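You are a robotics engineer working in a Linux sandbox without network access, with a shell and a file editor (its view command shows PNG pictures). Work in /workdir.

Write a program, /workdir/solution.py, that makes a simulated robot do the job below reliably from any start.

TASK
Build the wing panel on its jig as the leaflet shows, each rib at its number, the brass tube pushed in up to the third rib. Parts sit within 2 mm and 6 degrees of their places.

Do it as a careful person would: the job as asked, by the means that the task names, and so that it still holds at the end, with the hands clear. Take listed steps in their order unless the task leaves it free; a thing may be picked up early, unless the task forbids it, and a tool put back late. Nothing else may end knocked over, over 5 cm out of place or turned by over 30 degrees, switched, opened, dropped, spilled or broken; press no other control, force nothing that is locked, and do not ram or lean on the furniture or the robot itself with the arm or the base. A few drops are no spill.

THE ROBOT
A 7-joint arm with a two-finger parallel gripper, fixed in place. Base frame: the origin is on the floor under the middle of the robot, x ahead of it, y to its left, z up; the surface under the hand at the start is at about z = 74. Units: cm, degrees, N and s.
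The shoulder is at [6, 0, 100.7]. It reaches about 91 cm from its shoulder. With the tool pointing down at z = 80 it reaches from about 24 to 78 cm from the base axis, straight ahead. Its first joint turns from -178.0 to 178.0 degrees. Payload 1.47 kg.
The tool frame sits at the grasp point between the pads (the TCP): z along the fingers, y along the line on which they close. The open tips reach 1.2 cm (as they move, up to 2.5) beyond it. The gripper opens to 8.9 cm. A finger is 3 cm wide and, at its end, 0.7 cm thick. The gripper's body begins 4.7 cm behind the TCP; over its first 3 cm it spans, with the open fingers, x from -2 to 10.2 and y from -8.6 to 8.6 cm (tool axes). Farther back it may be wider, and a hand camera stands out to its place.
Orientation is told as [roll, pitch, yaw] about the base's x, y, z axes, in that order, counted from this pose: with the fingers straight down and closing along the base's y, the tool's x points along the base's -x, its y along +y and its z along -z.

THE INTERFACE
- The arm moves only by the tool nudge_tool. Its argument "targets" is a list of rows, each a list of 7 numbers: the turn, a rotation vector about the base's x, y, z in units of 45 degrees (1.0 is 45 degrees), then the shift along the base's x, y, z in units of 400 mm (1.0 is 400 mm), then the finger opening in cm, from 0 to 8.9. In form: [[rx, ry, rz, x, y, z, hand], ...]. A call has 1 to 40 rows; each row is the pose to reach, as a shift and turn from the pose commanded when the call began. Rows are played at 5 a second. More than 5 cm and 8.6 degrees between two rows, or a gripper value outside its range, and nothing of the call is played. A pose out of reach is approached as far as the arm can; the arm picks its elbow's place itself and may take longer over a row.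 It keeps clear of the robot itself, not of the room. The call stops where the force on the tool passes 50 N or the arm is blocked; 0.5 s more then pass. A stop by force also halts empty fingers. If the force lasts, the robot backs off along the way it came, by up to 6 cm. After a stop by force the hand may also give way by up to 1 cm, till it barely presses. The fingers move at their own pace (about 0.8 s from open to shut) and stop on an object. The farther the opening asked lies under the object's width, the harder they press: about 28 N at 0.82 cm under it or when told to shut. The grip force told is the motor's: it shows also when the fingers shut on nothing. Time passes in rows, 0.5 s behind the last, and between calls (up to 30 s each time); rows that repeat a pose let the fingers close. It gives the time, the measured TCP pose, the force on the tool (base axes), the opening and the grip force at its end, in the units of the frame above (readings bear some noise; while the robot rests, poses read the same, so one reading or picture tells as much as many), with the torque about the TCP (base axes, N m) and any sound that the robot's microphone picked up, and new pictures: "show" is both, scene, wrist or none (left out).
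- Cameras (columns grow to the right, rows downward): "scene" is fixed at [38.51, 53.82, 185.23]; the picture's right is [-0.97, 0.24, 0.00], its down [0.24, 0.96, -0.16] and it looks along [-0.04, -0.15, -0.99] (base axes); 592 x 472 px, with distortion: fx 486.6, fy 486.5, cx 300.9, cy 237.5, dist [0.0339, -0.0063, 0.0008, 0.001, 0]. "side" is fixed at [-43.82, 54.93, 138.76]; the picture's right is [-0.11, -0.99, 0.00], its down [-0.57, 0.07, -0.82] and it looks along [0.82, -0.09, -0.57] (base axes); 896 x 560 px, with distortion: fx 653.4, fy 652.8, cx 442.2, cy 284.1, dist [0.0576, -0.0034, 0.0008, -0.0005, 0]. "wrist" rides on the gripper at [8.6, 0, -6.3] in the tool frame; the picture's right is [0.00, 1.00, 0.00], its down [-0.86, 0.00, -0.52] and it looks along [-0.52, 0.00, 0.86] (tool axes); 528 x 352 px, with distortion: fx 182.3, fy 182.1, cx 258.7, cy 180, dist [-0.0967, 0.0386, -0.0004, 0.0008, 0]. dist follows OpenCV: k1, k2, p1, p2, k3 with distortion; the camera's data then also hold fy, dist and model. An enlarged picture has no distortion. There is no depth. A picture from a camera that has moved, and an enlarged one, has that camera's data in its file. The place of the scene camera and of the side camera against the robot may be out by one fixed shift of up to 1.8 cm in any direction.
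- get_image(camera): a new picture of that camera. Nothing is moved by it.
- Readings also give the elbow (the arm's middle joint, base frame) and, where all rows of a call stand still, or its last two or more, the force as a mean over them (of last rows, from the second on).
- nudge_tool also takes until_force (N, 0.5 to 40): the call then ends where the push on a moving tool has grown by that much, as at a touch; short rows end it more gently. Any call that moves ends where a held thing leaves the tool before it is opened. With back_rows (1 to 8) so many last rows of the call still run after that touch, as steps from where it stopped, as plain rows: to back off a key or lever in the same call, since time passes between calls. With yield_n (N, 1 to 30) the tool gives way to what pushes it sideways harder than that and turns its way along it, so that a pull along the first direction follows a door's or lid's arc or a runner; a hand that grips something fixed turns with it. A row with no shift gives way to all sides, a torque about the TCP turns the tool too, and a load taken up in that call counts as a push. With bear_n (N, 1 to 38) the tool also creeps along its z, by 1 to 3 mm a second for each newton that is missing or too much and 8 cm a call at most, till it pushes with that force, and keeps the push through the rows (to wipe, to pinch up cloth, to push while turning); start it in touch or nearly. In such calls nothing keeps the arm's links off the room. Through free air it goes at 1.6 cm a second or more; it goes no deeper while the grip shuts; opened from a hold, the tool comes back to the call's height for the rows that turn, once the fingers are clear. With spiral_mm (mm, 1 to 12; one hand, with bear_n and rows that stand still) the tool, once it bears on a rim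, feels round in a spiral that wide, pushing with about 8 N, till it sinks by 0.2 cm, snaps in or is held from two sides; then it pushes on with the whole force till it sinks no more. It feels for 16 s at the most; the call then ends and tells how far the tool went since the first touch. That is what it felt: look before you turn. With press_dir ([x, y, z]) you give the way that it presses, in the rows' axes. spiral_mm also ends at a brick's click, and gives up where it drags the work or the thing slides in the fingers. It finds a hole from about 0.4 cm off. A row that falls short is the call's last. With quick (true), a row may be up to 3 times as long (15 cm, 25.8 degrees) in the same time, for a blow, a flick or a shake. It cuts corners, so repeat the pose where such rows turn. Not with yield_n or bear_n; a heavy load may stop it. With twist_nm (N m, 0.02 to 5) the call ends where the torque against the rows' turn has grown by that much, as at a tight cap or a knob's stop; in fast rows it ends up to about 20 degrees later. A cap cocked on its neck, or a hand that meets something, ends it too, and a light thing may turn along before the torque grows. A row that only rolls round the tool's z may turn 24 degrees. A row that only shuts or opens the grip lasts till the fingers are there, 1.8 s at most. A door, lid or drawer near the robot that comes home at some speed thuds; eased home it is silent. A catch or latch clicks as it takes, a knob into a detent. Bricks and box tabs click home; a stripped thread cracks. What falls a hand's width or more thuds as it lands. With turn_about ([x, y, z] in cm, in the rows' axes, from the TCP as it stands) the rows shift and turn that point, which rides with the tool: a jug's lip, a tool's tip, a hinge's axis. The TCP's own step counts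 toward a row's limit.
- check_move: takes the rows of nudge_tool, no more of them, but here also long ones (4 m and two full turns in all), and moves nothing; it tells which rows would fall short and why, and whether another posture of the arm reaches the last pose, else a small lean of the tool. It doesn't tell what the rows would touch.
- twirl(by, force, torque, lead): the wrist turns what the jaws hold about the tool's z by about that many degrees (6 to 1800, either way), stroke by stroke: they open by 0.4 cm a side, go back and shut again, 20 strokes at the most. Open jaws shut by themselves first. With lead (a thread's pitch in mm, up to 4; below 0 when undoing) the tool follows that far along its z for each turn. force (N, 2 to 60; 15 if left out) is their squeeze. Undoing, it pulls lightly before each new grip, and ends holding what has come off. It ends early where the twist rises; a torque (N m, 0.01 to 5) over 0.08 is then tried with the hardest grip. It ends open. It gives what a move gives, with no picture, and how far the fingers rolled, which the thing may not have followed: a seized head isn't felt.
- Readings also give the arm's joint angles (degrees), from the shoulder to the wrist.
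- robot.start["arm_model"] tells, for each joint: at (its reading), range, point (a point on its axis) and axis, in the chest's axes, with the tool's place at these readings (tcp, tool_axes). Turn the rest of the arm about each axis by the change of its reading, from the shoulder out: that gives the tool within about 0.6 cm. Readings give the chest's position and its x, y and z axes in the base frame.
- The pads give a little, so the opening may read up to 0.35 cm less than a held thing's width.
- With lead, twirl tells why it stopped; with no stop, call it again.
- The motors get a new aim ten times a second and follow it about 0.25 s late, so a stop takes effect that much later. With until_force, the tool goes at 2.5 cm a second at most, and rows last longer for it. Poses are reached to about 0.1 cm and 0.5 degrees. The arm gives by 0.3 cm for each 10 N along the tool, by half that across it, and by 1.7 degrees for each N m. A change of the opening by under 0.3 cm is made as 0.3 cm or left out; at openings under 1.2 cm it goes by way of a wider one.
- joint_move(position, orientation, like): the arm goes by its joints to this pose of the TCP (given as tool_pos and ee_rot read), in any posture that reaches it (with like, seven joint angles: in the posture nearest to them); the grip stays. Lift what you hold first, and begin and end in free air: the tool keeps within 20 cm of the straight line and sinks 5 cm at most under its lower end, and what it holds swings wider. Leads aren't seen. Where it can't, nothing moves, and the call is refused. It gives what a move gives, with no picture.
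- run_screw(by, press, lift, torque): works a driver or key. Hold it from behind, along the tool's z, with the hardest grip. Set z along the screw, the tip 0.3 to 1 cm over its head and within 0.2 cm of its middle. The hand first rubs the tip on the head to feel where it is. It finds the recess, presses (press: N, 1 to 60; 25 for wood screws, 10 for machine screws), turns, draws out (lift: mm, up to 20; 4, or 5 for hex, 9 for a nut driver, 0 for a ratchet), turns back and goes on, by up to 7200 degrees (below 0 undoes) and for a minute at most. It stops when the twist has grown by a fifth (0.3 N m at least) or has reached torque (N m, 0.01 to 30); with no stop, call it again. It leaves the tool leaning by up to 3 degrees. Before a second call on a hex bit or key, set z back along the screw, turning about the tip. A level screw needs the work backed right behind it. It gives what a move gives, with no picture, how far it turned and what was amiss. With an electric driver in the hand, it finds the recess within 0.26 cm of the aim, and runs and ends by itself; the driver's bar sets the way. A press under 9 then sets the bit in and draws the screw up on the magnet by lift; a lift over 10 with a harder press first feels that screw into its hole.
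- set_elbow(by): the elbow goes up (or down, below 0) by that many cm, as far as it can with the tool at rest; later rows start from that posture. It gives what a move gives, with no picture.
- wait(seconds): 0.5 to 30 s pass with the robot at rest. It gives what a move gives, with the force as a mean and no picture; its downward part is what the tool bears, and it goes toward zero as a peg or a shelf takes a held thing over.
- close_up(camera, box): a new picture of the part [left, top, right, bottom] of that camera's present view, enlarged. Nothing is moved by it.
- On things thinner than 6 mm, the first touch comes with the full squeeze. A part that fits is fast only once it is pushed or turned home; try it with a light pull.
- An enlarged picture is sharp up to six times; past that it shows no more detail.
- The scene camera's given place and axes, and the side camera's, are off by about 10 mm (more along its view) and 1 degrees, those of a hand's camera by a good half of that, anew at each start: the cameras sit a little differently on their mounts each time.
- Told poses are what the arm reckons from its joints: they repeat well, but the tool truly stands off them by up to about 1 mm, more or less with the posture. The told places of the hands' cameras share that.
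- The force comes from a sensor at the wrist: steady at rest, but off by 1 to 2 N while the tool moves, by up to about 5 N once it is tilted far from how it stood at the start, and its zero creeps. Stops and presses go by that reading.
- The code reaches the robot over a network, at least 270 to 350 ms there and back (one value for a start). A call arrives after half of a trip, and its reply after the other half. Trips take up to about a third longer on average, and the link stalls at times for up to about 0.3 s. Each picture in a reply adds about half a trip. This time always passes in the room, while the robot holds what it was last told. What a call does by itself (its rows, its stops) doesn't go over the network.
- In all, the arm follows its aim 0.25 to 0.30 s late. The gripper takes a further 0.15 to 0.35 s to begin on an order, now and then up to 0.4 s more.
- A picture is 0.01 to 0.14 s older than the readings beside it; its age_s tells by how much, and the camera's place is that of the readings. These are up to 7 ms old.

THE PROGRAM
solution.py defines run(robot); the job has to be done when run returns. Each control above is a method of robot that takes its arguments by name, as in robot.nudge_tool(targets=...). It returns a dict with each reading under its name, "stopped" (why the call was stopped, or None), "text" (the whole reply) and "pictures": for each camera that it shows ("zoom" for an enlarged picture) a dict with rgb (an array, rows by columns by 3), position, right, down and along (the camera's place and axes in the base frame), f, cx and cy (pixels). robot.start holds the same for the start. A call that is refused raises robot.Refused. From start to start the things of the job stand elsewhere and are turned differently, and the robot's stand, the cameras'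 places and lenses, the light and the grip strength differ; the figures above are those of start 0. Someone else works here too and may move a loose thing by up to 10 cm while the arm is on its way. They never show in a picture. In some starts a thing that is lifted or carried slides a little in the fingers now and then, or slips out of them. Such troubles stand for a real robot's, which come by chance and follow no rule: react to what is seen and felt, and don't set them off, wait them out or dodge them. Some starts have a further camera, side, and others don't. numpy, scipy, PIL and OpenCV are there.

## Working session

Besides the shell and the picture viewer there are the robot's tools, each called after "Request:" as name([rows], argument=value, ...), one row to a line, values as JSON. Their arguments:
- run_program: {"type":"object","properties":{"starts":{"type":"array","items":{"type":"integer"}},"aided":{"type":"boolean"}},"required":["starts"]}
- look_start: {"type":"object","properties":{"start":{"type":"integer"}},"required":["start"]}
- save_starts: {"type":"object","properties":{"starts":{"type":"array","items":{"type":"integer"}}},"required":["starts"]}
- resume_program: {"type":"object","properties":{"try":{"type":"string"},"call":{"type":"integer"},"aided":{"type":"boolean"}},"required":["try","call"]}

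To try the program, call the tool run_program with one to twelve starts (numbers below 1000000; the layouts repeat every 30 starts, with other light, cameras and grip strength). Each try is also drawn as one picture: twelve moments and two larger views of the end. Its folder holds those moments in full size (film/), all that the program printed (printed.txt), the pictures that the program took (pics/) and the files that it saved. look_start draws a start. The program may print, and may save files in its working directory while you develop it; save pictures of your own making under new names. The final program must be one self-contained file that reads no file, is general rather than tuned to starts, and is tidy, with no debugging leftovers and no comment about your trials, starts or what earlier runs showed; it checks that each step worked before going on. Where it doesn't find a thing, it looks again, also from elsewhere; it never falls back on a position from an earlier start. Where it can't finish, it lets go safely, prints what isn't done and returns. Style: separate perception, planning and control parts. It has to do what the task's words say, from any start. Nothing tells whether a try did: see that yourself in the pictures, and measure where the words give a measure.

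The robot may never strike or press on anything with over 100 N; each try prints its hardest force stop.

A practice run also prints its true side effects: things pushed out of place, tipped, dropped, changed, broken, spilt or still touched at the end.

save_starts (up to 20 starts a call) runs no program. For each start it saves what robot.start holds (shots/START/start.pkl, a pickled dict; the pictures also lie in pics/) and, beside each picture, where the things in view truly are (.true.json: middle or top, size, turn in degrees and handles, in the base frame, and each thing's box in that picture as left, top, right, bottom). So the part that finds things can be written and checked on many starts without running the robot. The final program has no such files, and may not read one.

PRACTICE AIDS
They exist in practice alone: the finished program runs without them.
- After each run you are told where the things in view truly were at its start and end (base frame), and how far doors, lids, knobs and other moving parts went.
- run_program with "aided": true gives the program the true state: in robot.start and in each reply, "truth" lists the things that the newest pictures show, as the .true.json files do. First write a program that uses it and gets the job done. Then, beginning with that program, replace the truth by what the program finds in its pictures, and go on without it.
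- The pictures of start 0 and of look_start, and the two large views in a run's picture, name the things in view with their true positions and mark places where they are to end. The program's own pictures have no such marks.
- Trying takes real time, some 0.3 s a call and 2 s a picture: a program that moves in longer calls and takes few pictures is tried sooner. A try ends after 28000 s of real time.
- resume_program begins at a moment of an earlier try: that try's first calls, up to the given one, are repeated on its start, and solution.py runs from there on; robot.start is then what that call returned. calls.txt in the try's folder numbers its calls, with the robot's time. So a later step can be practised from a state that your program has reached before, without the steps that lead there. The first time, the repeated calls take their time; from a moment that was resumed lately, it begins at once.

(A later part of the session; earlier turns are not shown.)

Request:
run_program(starts=[1,2,3,6,8,9], aided=true)

```text
start 1: the program ran to its end; ended at 1438 s after 895 calls; force stops 0; side effects: none; picture: runs/014_start1/film.png
truly, at the start (base frame, cm): panel rib middle [66.2, 24.2, 77.3], turned -45.0 degrees; panel rib middle [22.5, 67.4, 77.3], turned -45.0 degrees; panel rib middle [14.9, 74.5, 77.3], turned -45.0 degrees; panel rib middle [72.8, 16.1, 77.3], turned -45.0 degrees; panel rib middle [25.4, 62.9, 77.3], turned -45.0 degrees; panel rib middle [68.6, 19.2, 77.3], turned -45.0 degrees; panel rib middle [17.5, 69.7, 77.3], turned -45.0 degrees; panel rib middle [60.7, 26.0, 77.3], turned -45.0 degrees; spruce spar middle [29.6, 31.0, 77.0], turned -45.0 degrees; spruce spar middle [31.7, 33.2, 77.0], turned -45.0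 degrees; carbon stringer middle [33.9, 35.4, 76.9], turned -45.0 degrees; carbon stringer middle [36.1, 37.5, 76.9], turned -45.0 degrees; servo mount middle [46.8, 25.3, 76.0], turned -45.0 degrees; aileron servo middle [71.1, 5.6, 75.4], turned -140.0 degrees; joiner tube middle [9.9, 56.6, 76.9], turned -45.0 degrees; wing board middle [40.3, 41.7, 75.5], turned -45.0 degrees
truly, at the end (base frame, cm): panel rib middle [34.3, 58.0, 79.3], turned -45.0 degrees; panel rib middle [37.2, 54.6, 79.3], turned -45.0 degrees; panel rib middle [40.2, 51.1, 79.3], turned -45.0 degrees; panel rib middle [43.1, 47.7, 79.3], turned -45.0 degrees; panel rib middle [46.0, 44.2, 79.3], turned -45.0 degrees; panel rib middle [48.9, 40.8, 79.3], turned -45.0 degrees; panel rib middle [51.8, 37.4, 79.3], turned -45.0 degrees; panel rib middle [54.7, 33.9, 79.3], turned -45.0 degrees; spruce spar middle [42.6, 44.2, 80.2], turned -45.0 degrees; spruce spar middle [42.7, 44.1, 78.4], turned -45.0 degrees; carbon stringer middle [40.5, 41.9, 79.8], turned -45.0 degrees; carbon stringer middle [45.7, 47.1, 79.3], turned -45.0 degrees; servo mount middle [44.2, 45.6, 79.0], turned -45.0 degrees; aileron servo middle [44.2, 45.6, 79.6], turned -45.0 degrees; joiner tube middle [32.5, 52.1, 79.1], turned 135.0 degrees; wing board middle [40.3, 41.7, 75.5], turned -45.0 degrees
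undone: []

start 2: the program ran to its end; ended at 1363 s after 777 calls; force stops 0; side effects: none; picture: runs/014_start2/film.png
truly, at the start (base frame, cm): panel rib middle [66.2, 24.2, 77.3], turned -45.0 degrees; panel rib middle [22.5, 67.4, 77.3], turned -45.0 degrees; panel rib middle [14.9, 74.5, 77.3], turned -45.0 degrees; panel rib middle [72.8, 16.1, 77.3], turned -45.0 degrees; panel rib middle [25.4, 62.9, 77.3], turned -45.0 degrees; panel rib middle [68.6, 19.2, 77.3], turned -45.0 degrees; panel rib middle [17.5, 69.7, 77.3], turned -45.0 degrees; panel rib middle [60.7, 26.1, 77.3], turned -45.0 degrees; spruce spar middle [29.6, 31.0, 77.0], turned -45.0 degrees; spruce spar middle [31.7, 33.2, 77.0], turned -45.0 degrees; carbon stringer middle [33.9, 35.4, 76.9], turned -45.0 degrees; carbon stringer middle [36.1, 37.6, 76.9], turned -45.0 degrees; servo mount middle [82.0, 15.0, 74.5], turned -172.0 degrees; aileron servo middle [71.5, 6.9, 74.6], turned 28.0 degrees; joiner tube middle [9.9, 56.6, 76.9], turned -45.0 degrees; wing board middle [40.3, 41.7, 75.5], turned -45.0 degrees
truly, at the end (base frame, cm): panel rib middle [34.2, 58.0, 79.3], turned -45.0 degrees; panel rib middle [37.2, 54.5, 79.3], turned -45.0 degrees; panel rib middle [40.1, 51.0, 79.3], turned -45.0 degrees; panel rib middle [43.0, 47.6, 79.3], turned -45.0 degrees; panel rib middle [46.0, 44.2, 79.3], turned -45.0 degrees; panel rib middle [48.9, 40.7, 79.3], turned -45.0 degrees; panel rib middle [51.8, 37.3, 79.3], turned -45.0 degrees; panel rib middle [54.7, 33.9, 79.3], turned -45.0 degrees; spruce spar middle [43.0, 43.7, 80.2], turned -45.0 degrees; spruce spar middle [42.7, 44.0, 78.4], turned -45.0 degrees; carbon stringer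 middle [33.2, 41.2, 76.9], turned -45.0 degrees; carbon stringer middle [31.3, 39.1, 76.9], turned -45.0 degrees; servo mount middle [44.1, 45.4, 79.0], turned 135.0 degrees; aileron servo middle [44.1, 45.4, 79.6], turned -45.0 degrees; joiner tube middle [32.3, 51.9, 79.1], turned -45.0 degrees; wing jig middle [44.9, 46.3, 77.1], turned -45.0 degrees
rib W3: no way was found to take hold of it
rib W3: no way was found to take hold of it
rib W3: no way was found to take hold of it
rib W3: no way was found to take hold of it
Stopped the rib W3 could not be fitted
undone: ['rib W3', 'rear stringer', 'front stringer']

start 3: the program ran to its end; ended at 1709 s after 862 calls; force stops 0; side effects: none; picture: runs/014_start3/film.png
truly, at the start (base frame, cm): panel rib middle [59.1, 24.2, 77.3], turned -45.0 degrees; panel rib middle [15.5, 67.4, 77.3], turned -45.0 degrees; panel rib middle [7.8, 74.5, 77.3], turned -45.0 degrees; panel rib middle [65.7, 16.1, 77.3], turned -45.0 degrees; panel rib middle [18.3, 62.9, 77.3], turned -45.0 degrees; panel rib middle [61.5, 19.2, 77.3], turned -45.0 degrees; panel rib middle [10.5, 69.7, 77.3], turned -45.0 degrees; panel rib middle [53.6, 26.0, 77.3], turned -45.0 degrees; spruce spar middle [22.5, 31.0, 77.0], turned -45.0 degrees; spruce spar middle [24.7, 33.2, 77.0], turned -45.0 degrees; carbon stringer middle [26.9, 35.4, 76.9], turned -45.0 degrees; carbon stringer middle [29.1, 37.6, 76.9], turned -45.0 degrees; servo mount middle [66.4, 27.9, 76.0], turned 46.0 degrees; aileron servo middle [54.2, 6.2, 76.9], turned -70.0 degrees; joiner tube middle [2.8, 56.6, 76.9], turned -45.0 degrees; wing board middle [33.2, 41.7, 75.5], turned -45.0 degrees
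truly, at the end (base frame, cm): panel rib middle [27.2, 58.0, 79.3], turned -45.0 degrees; panel rib middle [30.2, 54.6, 79.3], turned -45.0 degrees; panel rib middle [33.1, 51.1, 79.3], turned -45.0 degrees; panel rib middle [36.0, 47.7, 79.3], turned -45.0 degrees; panel rib middle [39.0, 44.2, 79.3], turned -45.0 degrees; panel rib middle [41.9, 40.8, 79.3], turned -45.0 degrees; panel rib middle [44.8, 37.3, 79.3], turned -45.0 degrees; panel rib middle [47.7, 33.9, 79.3], turned -45.0 degrees; spruce spar middle [36.0, 43.7, 80.2], turned -45.0 degrees; spruce spar middle [35.5, 44.1, 78.4], turned -45.0 degrees; carbon stringer middle [33.5, 41.8, 79.8], turned -45.0 degrees; carbon stringer middle [26.3, 41.4, 76.9], turned -45.0 degrees; servo mount middle [37.2, 45.6, 79.0], turned 135.0 degrees; aileron servo middle [37.1, 45.6, 79.6], turned -45.0 degrees; joiner tube middle [25.4, 52.1, 79.1], turned -45.0 degrees; club t-shirt middle [89.0, 30.4, 77.5], its own corners (two of the hem, then the upper outer ends) [[83.0, 25.0, 74.2], [87.1, 31.6, 74.1], [97.1, 24.6, 74.1], [79.6, 31.2, 74.3]], the middle of its top edge [99.2, 33.1, 74.2], 17% lying open
rib W3: no way was found to take hold of it
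rib W3: it is no longer where it was
rib W3: it was not found
rib W3: it was not found
rib W3: it was not found
Stopped the rib W3 could not be fitted
undone: ['rib W3', 'rear stringer', 'front stringer']

start 6: the program ran to its end; ended at 902 s after 599 calls; force stops 0; side effects: none; picture: runs/014_start6/film.png
truly, at the start (base frame, cm): panel rib middle [59.1, 24.2, 77.3], turned -45.0 degrees; panel rib middle [15.5, 67.4, 77.3], turned -45.0 degrees; panel rib middle [7.8, 74.5, 77.3], turned -45.0 degrees; panel rib middle [65.7, 16.1, 77.3], turned -45.0 degrees; panel rib middle [18.3, 62.9, 77.3], turned -45.0 degrees; panel rib middle [61.5, 19.2, 77.3], turned -45.0 degrees; panel rib middle [10.5, 69.7, 77.3], turned -45.0 degrees; panel rib middle [53.6, 26.0, 77.3], turned -45.0 degrees; spruce spar middle [22.5, 31.0, 77.0], turned -45.0 degrees; spruce spar middle [24.7, 33.2, 77.0], turned -45.0 degrees; carbon stringer middle [26.9, 35.4, 76.9], turned -45.0 degrees; carbon stringer middle [29.1, 37.6, 76.9], turned -45.0 degrees; servo mount middle [41.4, 17.5, 76.0], turned 75.0 degrees; aileron servo middle [60.0, 35.8, 76.9], turned -16.0 degrees; joiner tube middle [2.8, 56.6, 76.9], turned -45.0 degrees; wing board middle [33.2, 41.7, 75.5], turned -45.0 degrees
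truly, at the end (base frame, cm): panel rib middle [51.7, 13.7, 76.7], turned -45.0 degrees; panel rib middle [15.4, 67.4, 77.3], turned -45.0 degrees; panel rib middle [7.8, 74.5, 77.3], turned -45.0 degrees; panel rib middle [65.7, 16.1, 77.3], turned -45.0 degrees; panel rib middle [18.3, 62.9, 77.3], turned -45.0 degrees; panel rib middle [61.5, 19.2, 77.3], turned -45.0 degrees; panel rib middle [10.4, 69.7, 77.3], turned -45.0 degrees; panel rib middle [53.6, 26.1, 77.3], turned -45.0 degrees; spruce spar middle [22.5, 31.0, 77.0], turned -45.0 degrees; spruce spar middle [35.5, 44.2, 78.4], turned -45.0 degrees; carbon stringer middle [26.9, 35.4, 76.9], turned -45.0 degrees; carbon stringer middle [29.0, 37.6, 76.9], turned -45.0 degrees; servo mount middle [41.4, 17.6, 76.0], turned 75.0 degrees; aileron servo middle [59.9, 35.8, 76.9], turned -16.0 degrees; joiner tube middle [2.8, 56.6, 76.9], turned -45.0 degrees; wing board middle [33.2, 41.7, 75.5], turned -45.0 degrees
rib W1: it did not go in
rib W1: it did not go in
rib W1: it did not go in
rib W1: it did not go in
rib W1: it did not go in
rib W1: it did not go in
Stopped the rib W1 could not be fitted
undone: ['rib W1', 'rib W2', 'rib W3', 'rib W4', 'rib W5', 'rib W6', 'rib W7', 'rib W8', 'servo mount', 'servo', 'rear stringer', 'front stringer', 'upper spar', 'joiner tube']

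start 8: the program ran to its end; ended at 701 s after 297 calls; force stops 0; side effects: none; picture: runs/014_start8/film.png
truly, at the start (base frame, cm): panel rib middle [55.6, 20.7, 77.3], turned -45.0 degrees; panel rib middle [11.9, 63.8, 77.3], turned -45.0 degrees; panel rib middle [4.3, 70.9, 77.3], turned -45.0 degrees; panel rib middle [62.2, 12.5, 77.3], turned -45.0 degrees; panel rib middle [14.8, 59.4, 77.3], turned -45.0 degrees; panel rib middle [58.0, 15.7, 77.3], turned -45.0 degrees; panel rib middle [6.9, 66.2, 77.3], turned -45.0 degrees; panel rib middle [50.1, 22.5, 77.3], turned -45.0 degrees; spruce spar middle [18.9, 27.4, 77.0], turned -45.0 degrees; spruce spar middle [21.1, 29.6, 77.0], turned -45.0 degrees; carbon stringer middle [23.3, 31.8, 76.9], turned -45.0 degrees; carbon stringer middle [25.5, 34.0, 76.9], turned -45.0 degrees; servo mount middle [44.8, 7.2, 76.0], turned -62.0 degrees; aileron servo middle [54.4, -2.5, 75.4], turned -113.0 degrees; joiner tube middle [-0.7, 53.0, 76.9], turned -45.0 degrees; wing board middle [29.7, 38.2, 75.5], turned -45.0 degrees
truly, at the end (base frame, cm): panel rib middle [23.7, 54.5, 79.3], turned -45.0 degrees; panel rib middle [13.6, 62.0, 75.6], turned 90.0 degrees; panel rib middle [4.3, 70.9, 77.3], turned -45.0 degrees; panel rib middle [62.2, 12.5, 77.3], turned -45.0 degrees; panel rib middle [14.8, 59.4, 77.3], turned -45.0 degrees; panel rib middle [58.0, 15.7, 77.3], turned -45.0 degrees; panel rib middle [6.9, 66.2, 77.3], turned -45.0 degrees; panel rib middle [50.1, 22.5, 77.3], turned -45.0 degrees; spruce spar middle [18.9, 27.4, 77.0], turned -45.0 degrees; spruce spar middle [32.0, 40.6, 78.4], turned -45.0 degrees; carbon stringer middle [23.3, 31.8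, 76.9], turned -45.0 degrees; carbon stringer middle [25.5, 34.0, 76.9], turned -45.0 degrees; servo mount middle [44.8, 7.2, 76.0], turned -62.0 degrees; aileron servo middle [54.4, -2.5, 75.4], turned -113.0 degrees; joiner tube middle [-0.7, 53.0, 76.9], turned -45.0 degrees; wing board middle [29.7, 38.2, 75.5], turned -45.0 degrees
rib W2: it slipped out of the fingers
rib W2: no way was found to take hold of it
rib W2: it is no longer where it was
rib W2: no way was found to take hold of it
rib W2: no way was found to take hold of it
rib W2: no way was found to take hold of it
Stopped the rib W2 could not be fitted
undone: ['rib W2', 'rib W3', 'rib W4', 'rib W5', 'rib W6', 'rib W7', 'rib W8', 'servo mount', 'servo', 'rear stringer', 'front stringer', 'upper spar', 'joiner tube']

start 9: the program ran to its end; ended at 1455 s after 785 calls; force stops 0; side effects: none; picture: runs/014_start9/film.png
truly, at the start (base frame, cm): panel rib middle [53.9, -9.7, 77.3], turned -90.0 degrees; panel rib middle [53.6, 51.7, 77.3], turned -90.0 degrees; panel rib middle [53.2, 62.1, 77.3], turned -90.0 degrees; panel rib middle [52.8, -20.1, 77.3], turned -90.0 degrees; panel rib middle [52.5, 46.5, 77.3], turned -90.0 degrees; panel rib middle [52.1, -14.9, 77.3], turned -90.0 degrees; panel rib middle [51.7, 56.9, 77.3], turned -90.0 degrees; panel rib middle [51.3, -4.5, 77.3], turned -90.0 degrees; spruce spar middle [32.8, 21.0, 77.0], turned -90.0 degrees; spruce spar middle [35.9, 21.0, 77.0], turned -90.0 degrees; carbon stringer middle [39.0, 21.0, 76.9], turned -90.0 degrees; carbon stringer middle [42.1, 21.0, 76.9], turned -90.0 degrees; servo mount middle [49.3, -24.9, 75.6], turned 82.0 degrees; aileron servo middle [39.1, -23.0, 76.9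], turned 33.0 degrees; joiner tube middle [37.0, 53.0, 76.9], turned -90.0 degrees; parts box middle [53.9, -57.8, 100.2], turned -179.0 degrees
truly, at the end (base frame, cm): panel rib middle [55.2, 36.7, 79.3], turned -90.0 degrees; panel rib middle [54.8, 32.2, 79.3], turned -90.0 degrees; panel rib middle [54.5, 27.7, 79.3], turned -90.0 degrees; panel rib middle [54.1, 23.2, 79.3], turned -90.0 degrees; panel rib middle [53.8, 18.7, 79.3], turned -90.0 degrees; panel rib middle [53.4, 14.2, 79.3], turned -90.0 degrees; panel rib middle [53.0, 9.7, 79.3], turned -90.0 degrees; panel rib middle [52.7, 5.2, 79.3], turned -90.0 degrees; spruce spar middle [51.3, 20.9, 80.2], turned -90.0 degrees; spruce spar middle [51.3, 21.0, 78.4], turned -90.0 degrees; carbon stringer middle [48.2, 21.1, 79.8], turned -90.0 degrees; carbon stringer middle [55.5, 20.9, 79.3], turned -90.0 degrees; servo mount middle [53.4, 21.0, 79.0], turned 90.0 degrees; aileron servo middle [53.4, 21.0, 79.6], turned -90.0 degrees; joiner tube middle [49.6, 33.8, 79.1], turned -90.0 degrees; wing board middle [48.0, 21.0, 75.5], turned -90.0 degrees
servo mount: it is no longer where it was
undone: []
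```

```bash
cd /workdir; for r in runs/014_*; do echo $r $(stat -c %y $r/cp_cal.pkl | cut -c12-19) $(stat -c %y $r/cp_end.pkl | cut -c12-19); done; cat > dev/sh.sh <<'E'
#!/bin/bash
grep -v jig_offset /workdir/runs/$1/debug.txt | awk '/TRUTH|PRINT|!!|MOVE|inspect|best|move ok|follow_slide|TOUCH/' | cut -c1-${W:-190}
E
chmod +x dev/sh.sh; dev/sh.sh 014_start8 | head -60
```

```text
runs/014_start1 08:10:17 08:47:38
runs/014_start2 08:10:15 08:42:41
runs/014_start3 08:10:43 08:49:29
runs/014_start6 08:10:20 08:38:13
runs/014_start8 08:10:41 08:23:18
runs/014_start9 08:10:18 08:46:25
[18]   move TOUCH at [-0.02  7.03  3.76] togo [ 0.02 -0.03 -1.66] f [ 0.2 -0.2  0.7] w 0.0
[39]   fit#6 best servo mount [ 32.63 -11.1    0.65   0.67   0.21 162.94] m 0.86 634 t 2.9
[42] MOVE lower spar seat from [  0.2 -12.1   1.4   0.   -0.   -0.1] grip [-0.  -0.   1.7] hd 180 tilt [ 0. -0.  0.] op 1.9
[46]   TRUTH sighted lower spar [-0.13 -0.1   0.07] tilt 0 yaw -45.0 ft [76.7, 77.3] at [  0.  -12.1   1.5]
[59]   TRUTH in hand lower spar [-0.22  0.07 -0.  ] tilt 0 yaw -45.0 ft [83.2, 83.8] at [-0.2  3.4  8. ]
[63]   move TOUCH at [0.08 3.31 4.57] togo [-0.07 -0.01 -0.98] f [0.  0.  0.7] w 0.61
[77]   TRUTH inspected OK lower spar [-0.01  0.07 -0.04] tilt 0 yaw -45.0 ft [78.1, 78.7] at [-0.1  3.3  2.9]
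[78] MOVE rib W1 seat from [30.8  2.   0.6 -0.2  0.   0.1] grip [-0.   2.7  2.8] hd 90 tilt [-0.  0.  0.] op 1.6
[82]   TRUTH sighted rib W1 [-0.03  0.05  0.  ] tilt 0 yaw -45.0 ft [76.1, 78.5] at [30.7  6.   1.8]
[92]   TRUTH gripped rib W1 [-0.08  0.06  0.  ] tilt 0 yaw -45.0 ft [76.1, 78.5] at [30.7  6.   1.8]
[98]   fit#20 follow_slide ? d [-0. -0.  0.  0.  0.  0.] m 0.61 15
[98]   fit#21 follow_slide ? d [-0.    0.03  0.04 -0.93  0.    0.  ] m 0.65 15
[98]   TRUTH in hand rib W1 [-0.06  0.08 -0.01] tilt 0 yaw -45.0 ft [82.8, 85.2] at [-15.9   7.3   8.5]
[102]   move TOUCH at [-15.75   5.99   5.42] togo [-0.04  0.   -1.01] f [-0.1 -0.   0.5] w 0.29
[110]   TRUTH inspected OK rib W1 [-0.08 -0.02 -0.04] tilt 0 yaw -45.0 ft [78.1, 80.5] at [-15.8   7.3   3.8]
[111] MOVE rib W2 seat from [-30.5   2.    0.6  -0.2   0.1   0. ] grip [-0.   2.7  2.8] hd 90 tilt [-0.  0.  0.] op 1.6
[115]   TRUTH sighted rib W2 [-0.07 -0.02  0.  ] tilt 0 yaw -45.0 ft [76.1, 78.5] at [-30.7   5.5   1.8]
[125]   TRUTH gripped rib W2 [-0.17  0.03  0.01] tilt 0 yaw -45.0 ft [76.1, 78.5] at [-30.7   5.5   1.8]
[128]   !! stopped in row 6: the held thing left the tool; the commanded pose is now the measured one
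[128] PRINT rib W2: it slipped out of the fingers
[134]   fit#29 best rib W2 [-27.42   7.31   0.39   0.47  -0.34  81.45] m 0.27 540 t 1.4
[134]   fit#30 best rib W2 [-29.14   6.64  -0.16 -21.79  27.82  85.24] m 0.34 492 t 1.9
[138]   fit#31 best rib W2 [-11.96  -9.12   0.41   1.42  -1.89  89.95] m 0.44 417 t 1.5
[138]   fit#32 best rib W2 [-10.91  -9.49  -0.15 -19.35  20.78  88.2 ] m 0.46 366 t 2.1
[144]   fit#34 best rib W2 [-29.99   6.8    0.06   2.67  -2.32  90.31] m 0.36 522 t 1.5
[144]   fit#35 best rib W2 [-26.74   6.93   0.33 -23.76  23.7   87.8 ] m 0.39 535 t 2.0
[150]   fit#37 best rib W2 [-27.49   7.24   0.12  -0.39  -0.76  81.73] m 0.27 501 t 1.4
[150]   fit#38 best rib W2 [-26.47   7.29   0.16  14.15 -13.62  77.2 ] m 0.31 559 t 2.1
[154]   fit#39 best rib W2 [-35.74 -16.99   0.42  -0.13  -2.1  179.26] m 0.18 346 t 1.2
[154]   fit#40 best rib W2 [-35.15 -16.36   6.74  -0.   -54.13 171.67] m 0.0 0 t 1.7
[158]   fit#41 best rib W2 [-10.3  -11.31   0.28   2.97  -3.03  90.03] m 0.41 356 t 1.2
[158]   fit#42 best rib W2 [ -9.97 -14.9    2.29  18.01  34.23  83.56] m 0.72 165 t 1.5
[158] PRINT rib W2: no way was found to take hold of it
[164]   fit#44 best rib W2 [-16.84   3.01   1.57  -1.18   1.15  90.28] m 0.34 241 t 1.0
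[164]   fit#45 best rib W2 [-14.01   2.76   1.66 -27.35  23.71  87.97] m 0.39 220 t 1.5
[172]   fit#48 best rib W2 [-12.51 -11.33  -0.01   3.66  -3.33  89.69] m 0.43 340 t 1.1
[172]   fit#49 best rib W2 [-13.2  -14.64   3.61 -23.53  -5.56  90.67] m 0.65 120 t 1.2
[173] MOVE rib W2 seat from [-13.2 -14.6   3.6 -23.5  -5.6  90.7] grip [-0.   2.7  2.8] hd -178 tilt [-11. -19.   0.] op 1.6
[177]   TRUTH sighted (lost) rib W2 [-16.98  -1.46  -3.68] tilt 90 yaw 90.0 ft [75.5, 75.8] at [-28.2   5.4   0.1]
[177] PRINT rib W2: it is no longer where it was
[183]   fit#53 best rib W2 [-25.81   6.9   -0.16   1.97  -2.31  88.76] m 0.33 406 t 1.4
[183]   fit#54 best rib W2 [-25.48   3.7    6.59 -27.75 -23.4   79.87] m 0.37 426 t 2.2
[187]   fit#55 best rib W2 [-11.67 -11.27   0.3    2.47  -1.72  89.78] m 0.43 484 t 1.3
[187]   fit#56 best rib W2 [-12.59 -10.26  -0.03 -18.7   18.79  88.17] m 0.41 306 t 1.7
[191]   fit#57 best rib W2 [-17.92 -13.29   0.14   0.51   3.55  89.51] m 0.48 390 t 1.4
[191]   fit#58 best rib W2 [-16.01 -14.91   2.27  20.81  35.76  83.36] m 0.72 154 t 1.8
[191] PRINT rib W2: no way was found to take hold of it
[197]   fit#60 best rib W2 [-27.52   7.09  -0.33   0.37  -1.44  90.87] m 0.34 398 t 1.3
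[197]   fit#61 best rib W2 [-28.52   7.06   0.74  14.22  11.91  92.97] m 0.32 580 t 2.2
[201]   fit#62 best rib W2 [-18.95 -15.24   0.17  -4.14   6.29  89.4 ] m 0.54 367 t 1.3
[201] PRINT rib W2: no way was found to take hold of it
[207]   fit#64 best rib W2 [-29.98   6.84   0.15   1.99  -1.79  89.83] m 0.36 519 t 1.4
[207]   fit#65 best rib W2 [-26.69   7.14   6.57 -27.29 -29.77  89.47] m 0.32 410 t 2.2
[213]   fit#67 best rib W2 [-25.97   7.33   0.43   1.99   1.65  82.82] m 0.29 580 t 1.6
[213]   fit#68 best rib W2 [-25.98   7.04   0.57 -14.44  18.27  86.56] m 0.37 514 t 2.3
[217]   fit#69 best rib W2 [ -5.99  -3.17  -0.32   2.19   6.08 177.4 ] m 0.26 238 t 1.1
[217]   fit#70 best rib W2 [ -6.83  -2.86   0.97   8.01  21.38 171.06] m 0.25 274 t 2.1
[221]   fit#71 best rib W2 [-14.5   -4.78   1.82   2.22  -0.94   5.17] m 0.26 337 t 1.2
[221]   fit#72 best rib W2 [-14.48  -1.8    5.33 -17.49   2.04   1.83] m 0.28 129 t 1.9
[227]   fit#74 best rib W2 [-27.33   5.47  -0.27  -1.35  -1.59  71.47] m 0.28 418 t 1.8
```

```bash
cd /workdir && dev/sh.sh 014_start6 | head -50; echo; dev/sh.sh 014_start2 | grep -E "PRINT|BAD|inspect|MOVE|!!" | tail -75 | cut -c1-170
```

```text
[18]   move TOUCH at [0.01 7.01 3.52] togo [-0.01 -0.01 -1.42] f [ 0.1 -0.7  0.3] w 0.0
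[39]   fit#6 best servo [23.16 14.7   1.43  0.25  0.19 29.06] m 0.63 895 t 4.6
[42] MOVE lower spar seat from [  0.  -12.1   1.5  -0.    0.   -0. ] grip [-0.  -0.   1.7] hd 180 tilt [0. 0. 0.] op 1.9
[46]   TRUTH sighted lower spar [ 0.03 -0.08  0.09] tilt 0 yaw -45.0 ft [76.7, 77.3] at [  0.  -12.2   1.6]
[58]   TRUTH in hand lower spar [ 0.02 -0.08  0.1 ] tilt 0 yaw -45.0 ft [83.2, 83.8] at [0.1 3.3 8.1]
[60]   move TOUCH at [0.04 3.31 5.  ] togo [-0.04 -0.   -1.41] f [ 0.3 -1.   0.2] w 0.6
[62]   move TOUCH at [-0.05  3.29  4.98] togo [ 0.05  0.08 -0.99] f [-0.2 -0.6  0.5] w 0.6
[64]   move TOUCH at [0.03 3.28 4.94] togo [-0.02 -0.03 -0.95] f [-0.3 -1.1  0.3] w 0.6
[65]   move ok at [0.03 3.31 4.95] togo [-0.02  0.12  0.04] f [-0.2 -5.2  2.1] w 0.6
[66]   move TOUCH at [0.01 3.33 4.99] togo [-0.01  0.09 -1.  ] f [-0.1 -3.7  2.1] w 0.6
[68]   move TOUCH at [0.   3.31 4.95] togo [ 0.01 -0.12 -0.96] f [-0.1 -0.8  0.2] w 0.6
[70]   TRUTH in hand lower spar [ 0.04 -0.05  0.12] tilt 0 yaw -45.0 ft [79.4, 80.0] at [0.1 3.3 4.3]
[72]   move TOUCH at [0.02 3.21 4.58] togo [-0.02 -0.05 -0.99] f [-0.4 -0.6  0.9] w 0.6
[86]   TRUTH inspected OK lower spar [ 0.05 -0.06  0.13] tilt 0 yaw -45.0 ft [78.1, 78.7] at [0.1 3.2 3. ]
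[87] MOVE rib W1 seat from [30.7  2.   0.6 -0.2  0.   0.1] grip [-0.   2.7  2.8] hd 90 tilt [-0.  0.  0.] op 1.6
[91]   TRUTH sighted rib W1 [-0.01 -0.29  0.12] tilt 0 yaw -45.0 ft [76.1, 78.5] at [30.7  5.8  1.9]
[101]   TRUTH gripped rib W1 [-0.09 -0.12  0.12] tilt 0 yaw -45.0 ft [76.1, 78.5] at [30.8  5.8  1.9]
[107]   fit#19 follow_slide ? d [ 0.    0.    0.    0.01 -0.    0.  ] m 0.52 11
[107]   fit#20 follow_slide ? d [ 0.    0.01  0.2  -1.4  -0.    0.  ] m 0.75 11
[107]   TRUTH in hand rib W1 [-0.08 -0.13 -0.04] tilt 0 yaw -45.0 ft [82.8, 85.2] at [-15.8   7.2   8.6]
[111]   move TOUCH at [-15.74   6.1    5.56] togo [-0.13 -0.05 -1.32] f [ 2.2 -0.8 -1. ] w 0.29
[114]   fit#21 follow_slide ? d [-0.   -0.    0.   -0.02  0.    0.  ] m 0.46 11
[114]   fit#22 follow_slide ? d [ 0.    0.16  0.1   0.19  0.   -0.  ] m 0.93 11
[114]   TRUTH in hand rib W1 [-0.12 -0.37 -0.18] tilt 1 yaw -45.0 ft [79.1, 81.8] at [-16.1   7.1   5. ]
[118]   move TOUCH at [-15.8    5.82   5.97] togo [-0.08 -0.06 -1.84] f [-0.1 -0.4  1.2] w 0.29
[121]   fit#23 follow_slide ? d [ 0.    0.   -0.   -0.01  0.    0.  ] m 0.44 11
[121]   fit#24 follow_slide ? d [ 0.    0.25  0.16  0.62  0.   -0.  ] m 0.85 11
[121]   TRUTH in hand rib W1 [-0.14 -0.52 -0.35] tilt 1 yaw -45.0 ft [78.9, 81.5] at [-15.9   6.8   4.8]
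[123]   move TOUCH at [-15.89   5.82   6.02] togo [ 0.01 -0.   -2.08] f [ 0.3 -0.7  0.5] w 0.29
[126]   fit#25 follow_slide ? d [ 0.   -0.   -0.    0.04  0.   -0.  ] m 0.58 11
[126]   fit#26 follow_slide ? d [ 0.    0.14  0.04  0.95  0.   -0.  ] m 0.83 11
[126]   TRUTH in hand rib W1 [-0.15 -0.6  -0.37] tilt 0 yaw -45.0 ft [78.9, 81.3] at [-15.9   6.8   4.7]
[129]   move TOUCH at [-15.75   5.66   5.9 ] togo [ 0.01 -0.08 -2.03] f [-0.  -0.6  1. ] w 0.29
[132]   fit#27 follow_slide ? d [ 0.  0. -0.  0.  0. -0.] m 0.64 11
[132]   fit#28 follow_slide ? d [ 0.    0.1   0.05  0.34  0.   -0.  ] m 0.87 11
[132]   TRUTH in hand rib W1 [-0.1  -0.73 -0.52] tilt 1 yaw -45.0 ft [78.6, 81.2] at [-15.7   6.6   4.5]
[134]   move ok at [-15.91   5.49   6.05] togo [-0.1  -0.01 -0.05] f [ 4.  -0.   2.1] w 0.32
[135]   move ok at [-15.96   5.51   6.  ] togo [-0.06 -0.02  0.  ] f [ 5.4 -1.1  3.2] w 0.32
[136]   move TOUCH at [-15.96   5.47   6.07] togo [-0.05  0.01 -2.27] f [ 3.7 -0.7  2.2] w 0.32
[137]   move ok at [-15.98   5.49   6.04] togo [-0.03 -0.01 -0.04] f [ 5.7 -2.6  5.9] w 0.32
[139]   fit#29 follow_slide ? d [-0.   -0.    0.    0.01  0.   -0.  ] m 0.21 11
[139]   fit#30 follow_slide ? d [ 0.    0.17  0.01  1.51  0.   -0.  ] m 0.73 11
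[139]   TRUTH in hand rib W1 [-0.56 -1.1  -0.63] tilt 1 yaw -44.0 ft [78.7, 81.2] at [-16.4   6.3   4.5]
[139] PRINT rib W1: it did not go in
[143]   fit#31 follow_slide ? d [ 0.   -0.    0.    0.01  0.   -0.  ] m 0.21 11
[143]   fit#32 follow_slide ? d [ 0.   -0.01 -0.02  0.51  0.   -0.  ] m 0.45 11
[143]   TRUTH in hand rib W1 [-0.14 -0.93 -0.59] tilt 2 yaw -44.0 ft [81.9, 84.8] at [30.3  4.9  7.9]
[147]   move TOUCH at [30.7   4.06  3.47] togo [-0.13  0.03 -1.73] f [ 1.6 -0.6  0.2] w 0.29
[150]   fit#33 follow_slide ? d [-0.   -0.    0.    0.02  0.   -0.  ] m 0.42 11
[150]   fit#34 follow_slide ? d [ 0.   -0.18 -0.06 -0.77 -0.    0.  ] m 0.8 11

[50] MOVE lower spar seat from [  0.  -12.1   1.5  -0.   -0.   -0. ] grip [-0.  -0.   1.7] hd 180 tilt [-0. -0.  0.] op 1.9
[85]   TRUTH inspected OK lower spar [0.02 0.14 0.05] tilt 0 yaw -45.0 ft [78.1, 78.7] at [0.  3.4 3. ]
[86] MOVE rib W1 seat from [30.7  2.   0.6 -0.3  0.1  0.1] grip [-0.   2.7  2.8] hd 90 tilt [-0.  0.  0.] op 1.6
[118]   TRUTH inspected OK rib W1 [-0.07  0.05  0.04] tilt 0 yaw -45.0 ft [78.1, 80.5] at [-15.7   7.3   3.9]
[119] MOVE rib W2 seat from [-30.7   2.1   0.6  -0.2   0.1   0.1] grip [-0.   2.7  2.8] hd 90 tilt [-0.  0.  0.] op 1.6
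[150]   TRUTH inspected OK rib W2 [-0.09  0.13  0.05] tilt 0 yaw -45.0 ft [78.1, 80.5] at [-11.3   7.1   3.9]
[151] MOVE rib W3 seat from [-41.1   2.1   0.6  -0.    0.1   0.1] grip [-0.   1.8  3. ] hd 90 tilt [10.  0.  0.] op 1.6
[182]   TRUTH inspected OK rib W3 [-0.05  0.07  0.07] tilt 0 yaw -45.0 ft [78.1, 80.5] at [-6.7  6.5  3.9]
[183] MOVE rib W4 seat from [41.1  2.   0.6 -0.2  0.   0.1] grip [-0.   2.7  2.8] hd 90 tilt [-0.  0.  0.] op 1.6
[215]   TRUTH inspected OK rib W4 [-0.08  0.05  0.08] tilt 0 yaw -45.0 ft [78.1, 80.5] at [-2.3  6.1  3.9]
[216] MOVE rib W5 seat from [-25.5   2.1   0.6  -0.2   0.    0.2] grip [-0.   2.7  2.8] hd 90 tilt [-0.  0.  0.] op 1.6
[248]   TRUTH inspected OK rib W5 [-0.07  0.11  0.08] tilt 0 yaw -45.0 ft [78.1, 80.5] at [2.2 5.8 3.9]
[249] MOVE rib W6 seat from [35.9  2.   0.6 -0.2  0.1  0.1] grip [-0.   2.7  2.8] hd 90 tilt [-0.  0.  0.] op 1.6
[281]   TRUTH inspected OK rib W6 [-0.03  0.1   0.05] tilt 0 yaw -45.0 ft [78.1, 80.5] at [6.8 5.4 3.9]
[282] MOVE rib W7 seat from [-35.9   2.1   0.6  -0.1   0.1   0.1] grip [-0.   2.5  2.9] hd 90 tilt [5. 0. 0.] op 1.6
[311]   TRUTH inspected OK rib W7 [-0.09  0.01  0.07] tilt 0 yaw -45.0 ft [78.1, 80.5] at [11.2  5.   3.9]
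[312] MOVE rib W8 seat from [25.5  2.   0.6 -0.2  0.1  0.2] grip [-0.   2.7  2.8] hd 90 tilt [-0.  0.  0.] op 1.6
[344]   TRUTH inspected OK rib W8 [-0.05  0.1   0.05] tilt 0 yaw -45.0 ft [78.1, 80.5] at [15.7  4.6  3.9]
[345] MOVE servo mount to [ 33.  -10.    0.6   0.    0.    0. ] from [48.4 10.5 -0.9  0.   0.1 52.9] grip [-1.1  0.   2.8] hd 53 tilt [ 20. -15.   0.] op 2.9
[367] MOVE servo mount seat from [33.  -9.9  0.5  0.   0.   0. ] grip [-0.  -0.   2.5] hd -180 tilt [0. 0. 0.] op 3.3
[396]   TRUTH inspected OK servo mount [-0.11  0.1  -0.04] tilt 0 yaw 135.0 ft [78.5, 79.6] at [-0.   5.4  3.6]
[397] MOVE servo to [ 33.  -10.    0.6  69.3  69.3  69.3] from [46.7 -2.6 -0.8 75.3 55.8 57.2] grip [-0.   2.1  0.9] hd 163 tilt [-0. -1.  0.] op 3.8
[418] MOVE servo to [ 33.  -10.    1.7   0.   -0.   90. ] from [ 33.  -10.    0.6  68.8  69.1  69.4] grip [-0.   2.1  1.4] hd 180 tilt [-0. 62.  0.] op 4.5
[440]   !! would fall short: row 14, 15, 16, 17, 18, 19, 22, 23, 24, 25, 26, 27, 28 (row 14: joint 7 at its end (1 is at the shoulder); short by 0.1 cm and 69.0 degrees; 
[441]   !! would fall short: row 17, 18 (row 17: joint 7 at its end (1 is at the shoulder); short by 0.7 cm and 47.0 degrees; another posture of the arm reaches the last 
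[442]   !! would fall short: row 14, 15, 16, 17, 18, 19, 22, 23, 24, 25, 26, 27, 28 (row 14: joint 7 at its end (1 is at the shoulder); short by 0.1 cm and 69.0 degrees; 
[443]   !! would fall short: row 14, 15, 16, 17, 18, 19, 22, 23, 24, 25, 26, 27, 28 (row 14: joint 7 at its end (1 is at the shoulder); short by 0.0 cm and 69.0 degrees; 
[444]   !! would fall short: row 17, 18 (row 17: joint 7 at its end (1 is at the shoulder); short by 0.7 cm and 47.0 degrees; another posture of the arm reaches the last 
[445]   !! would fall short: row 17, 18 (row 17: joint 7 at its end (1 is at the shoulder); short by 0.7 cm and 47.0 degrees; another posture of the arm reaches the last 
[446]   !! would fall short: row 17, 18 (row 17: joint 7 at its end (1 is at the shoulder); short by 0.1 cm and 78.0 degrees; another posture of the arm reaches the last 
[447]   !! would fall short: row 14, 15, 16, 17, 18, 19, 22, 23, 24, 25, 26, 27, 28 (row 14: joint 7 at its end (1 is at the shoulder); short by 0.1 cm and 69.0 degrees; 
[448] MOVE servo to [ 33.  -10.    1.4   0.    0.    0. ] from [ 33.  -10.    1.5  -0.   -0.1  90.1] grip [-0.   0.   1.3] hd -180 tilt [ 0. -0.  0.] op 4.5
[471] MOVE servo seat from [ 33.  -10.    1.5   0.1   0.3  -0.2] grip [-0.  -0.   2.8] hd 180 tilt [0. 0. 0.] op 2.5
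[501]   TRUTH inspected OK servo [-0.1   0.05  0.07] tilt 0 yaw -45.0 ft [78.2, 81.0] at [0.  5.3 4.2]
[502] MOVE rear stringer seat from [ 0.  -5.9  1.4 -0.   0.   0. ] grip [ 4.5 -0.   1.7] hd -180 tilt [-0.  0.  0.] op 1.4
[536]   TRUTH inspected OK rear stringer [-0.05  0.13  0.03] tilt 0 yaw -45.0 ft [79.1, 79.6] at [-0.   7.5  3.9]
[537] MOVE front stringer seat from [ 0.  -9.   1.4  0.   0.  -0. ] grip [-0.  -0.   1.7] hd 180 tilt [0. 0. 0.] op 1.8
[571]   TRUTH inspected OK front stringer [-0.14  0.13  0.01] tilt 0 yaw -45.0 ft [79.6, 80.1] at [-0.1  0.2  4.4]
[572] MOVE upper spar seat from [  0.  -15.2   1.5   0.   -0.   -0. ] grip [ 4.5 -0.   1.7] hd 180 tilt [-0. -0.  0.] op 1.9
[607]   TRUTH inspected OK upper spar [-0.11  0.05  0.06] tilt 0 yaw -45.0 ft [79.9, 80.5] at [-0.   3.3  4.8]
[608] MOVE joiner tube seat from [-32.1 -11.    1.4   0.    0.    0.1] grip [-6.2 -0.   2. ] hd -180 tilt [-0.  0.  0.] op 1.9
[643]   TRUTH inspected OK joiner tube [-0.16  0.09  0.  ] tilt 15 yaw -45.0 ft [78.8, 79.5] at [-12.8   1.7   3.7]
[670]   TRUTH inspected OK lower spar [-0.01  0.06 -0.02] tilt 0 yaw -45.0 ft [78.1, 78.7] at [0.  3.4 3. ]
[670]   TRUTH inspected OK rib W1 [-0.13  0.12  0.07] tilt 0 yaw -45.0 ft [78.1, 80.5] at [-15.9   7.3   3.9]
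[670]   TRUTH inspected OK rib W2 [-0.08  0.12  0.1 ] tilt 0 yaw -45.0 ft [78.1, 80.5] at [-11.3   6.9   3.9]
[670]   TRUTH inspected BAD rib W3 [-0.08  0.11  0.08] tilt 7 yaw -45.0 ft [78.1, 80.5] at [-6.7  6.6  3.9]
[670]   TRUTH inspected OK rib W4 [-0.08  0.09  0.1 ] tilt 0 yaw -45.0 ft [78.1, 80.5] at [-2.3  6.1  3.9]
[670]   TRUTH inspected OK rib W5 [-0.09  0.03  0.11] tilt 0 yaw -45.0 ft [78.1, 80.5] at [2.2 5.7 3.9]
[670]   TRUTH inspected OK rib W6 [-0.03  0.1   0.09] tilt 0 yaw -45.0 ft [78.1, 80.5] at [6.8 5.4 3.9]
[670]   TRUTH inspected OK rib W7 [-0.07  0.12  0.08] tilt 0 yaw -45.0 ft [78.1, 80.5] at [11.2  5.   3.9]
[670]   TRUTH inspected OK rib W8 [-0.03  0.06  0.07] tilt 1 yaw -45.0 ft [78.1, 80.5] at [15.7  4.6  3.9]
[670]   TRUTH inspected OK servo mount [-0.06  0.08  0.05] tilt 0 yaw 135.0 ft [78.5, 79.6] at [0.  5.3 3.6]
[670]   TRUTH inspected OK servo [-0.11  0.07  0.12] tilt 0 yaw -45.0 ft [78.2, 81.0] at [0.  5.3 4.2]
[670]   TRUTH inspected BAD rear stringer [-0.04  0.13  0.09] tilt 0 yaw -45.0 ft [79.1, 79.6] at [0.1 7.5 4. ]
[670]   TRUTH inspected BAD front stringer [-0.09  0.1   0.08] tilt 0 yaw -45.0 ft [79.6, 80.1] at [0.3 0.2 4.5]
[670]   TRUTH inspected OK upper spar [0.53 0.08 0.06] tilt 0 yaw -45.0 ft [79.9, 80.5] at [0.5 3.3 4.8]
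[670]   TRUTH inspected OK joiner tube [-0.08  0.06  0.08] tilt 15 yaw -45.0 ft [78.8, 79.5] at [-12.8   1.7   3.7]
[671] MOVE front stringer to [-4.7 -5.3  1.4  0.   0.   0. ] from [ 0.4  0.1  4.4 -0.   0.1 -0. ] grip [-0.  -0.   1.7] hd 180 tilt [0. 0. 0.] op 1.1
[691] PRINT rib W3: no way was found to take hold of it
[711] MOVE rear stringer to [-4.7 -8.1  1.4  0.   0.   0. ] from [ 0.2  7.4  3.9 -0.   0.1 -0. ] grip [ 4.5 -0.   1.7] hd 180 tilt [0. 0. 0.] op 1.4
[732] PRINT rib W3: no way was found to take hold of it
[761] PRINT rib W3: no way was found to take hold of it
[777] PRINT rib W3: no way was found to take hold of it
[777] PRINT Stopped the rib W3 could not be fitted
[777] PRINT undone: ['rib W3', 'rear stringer', 'front stringer']
```

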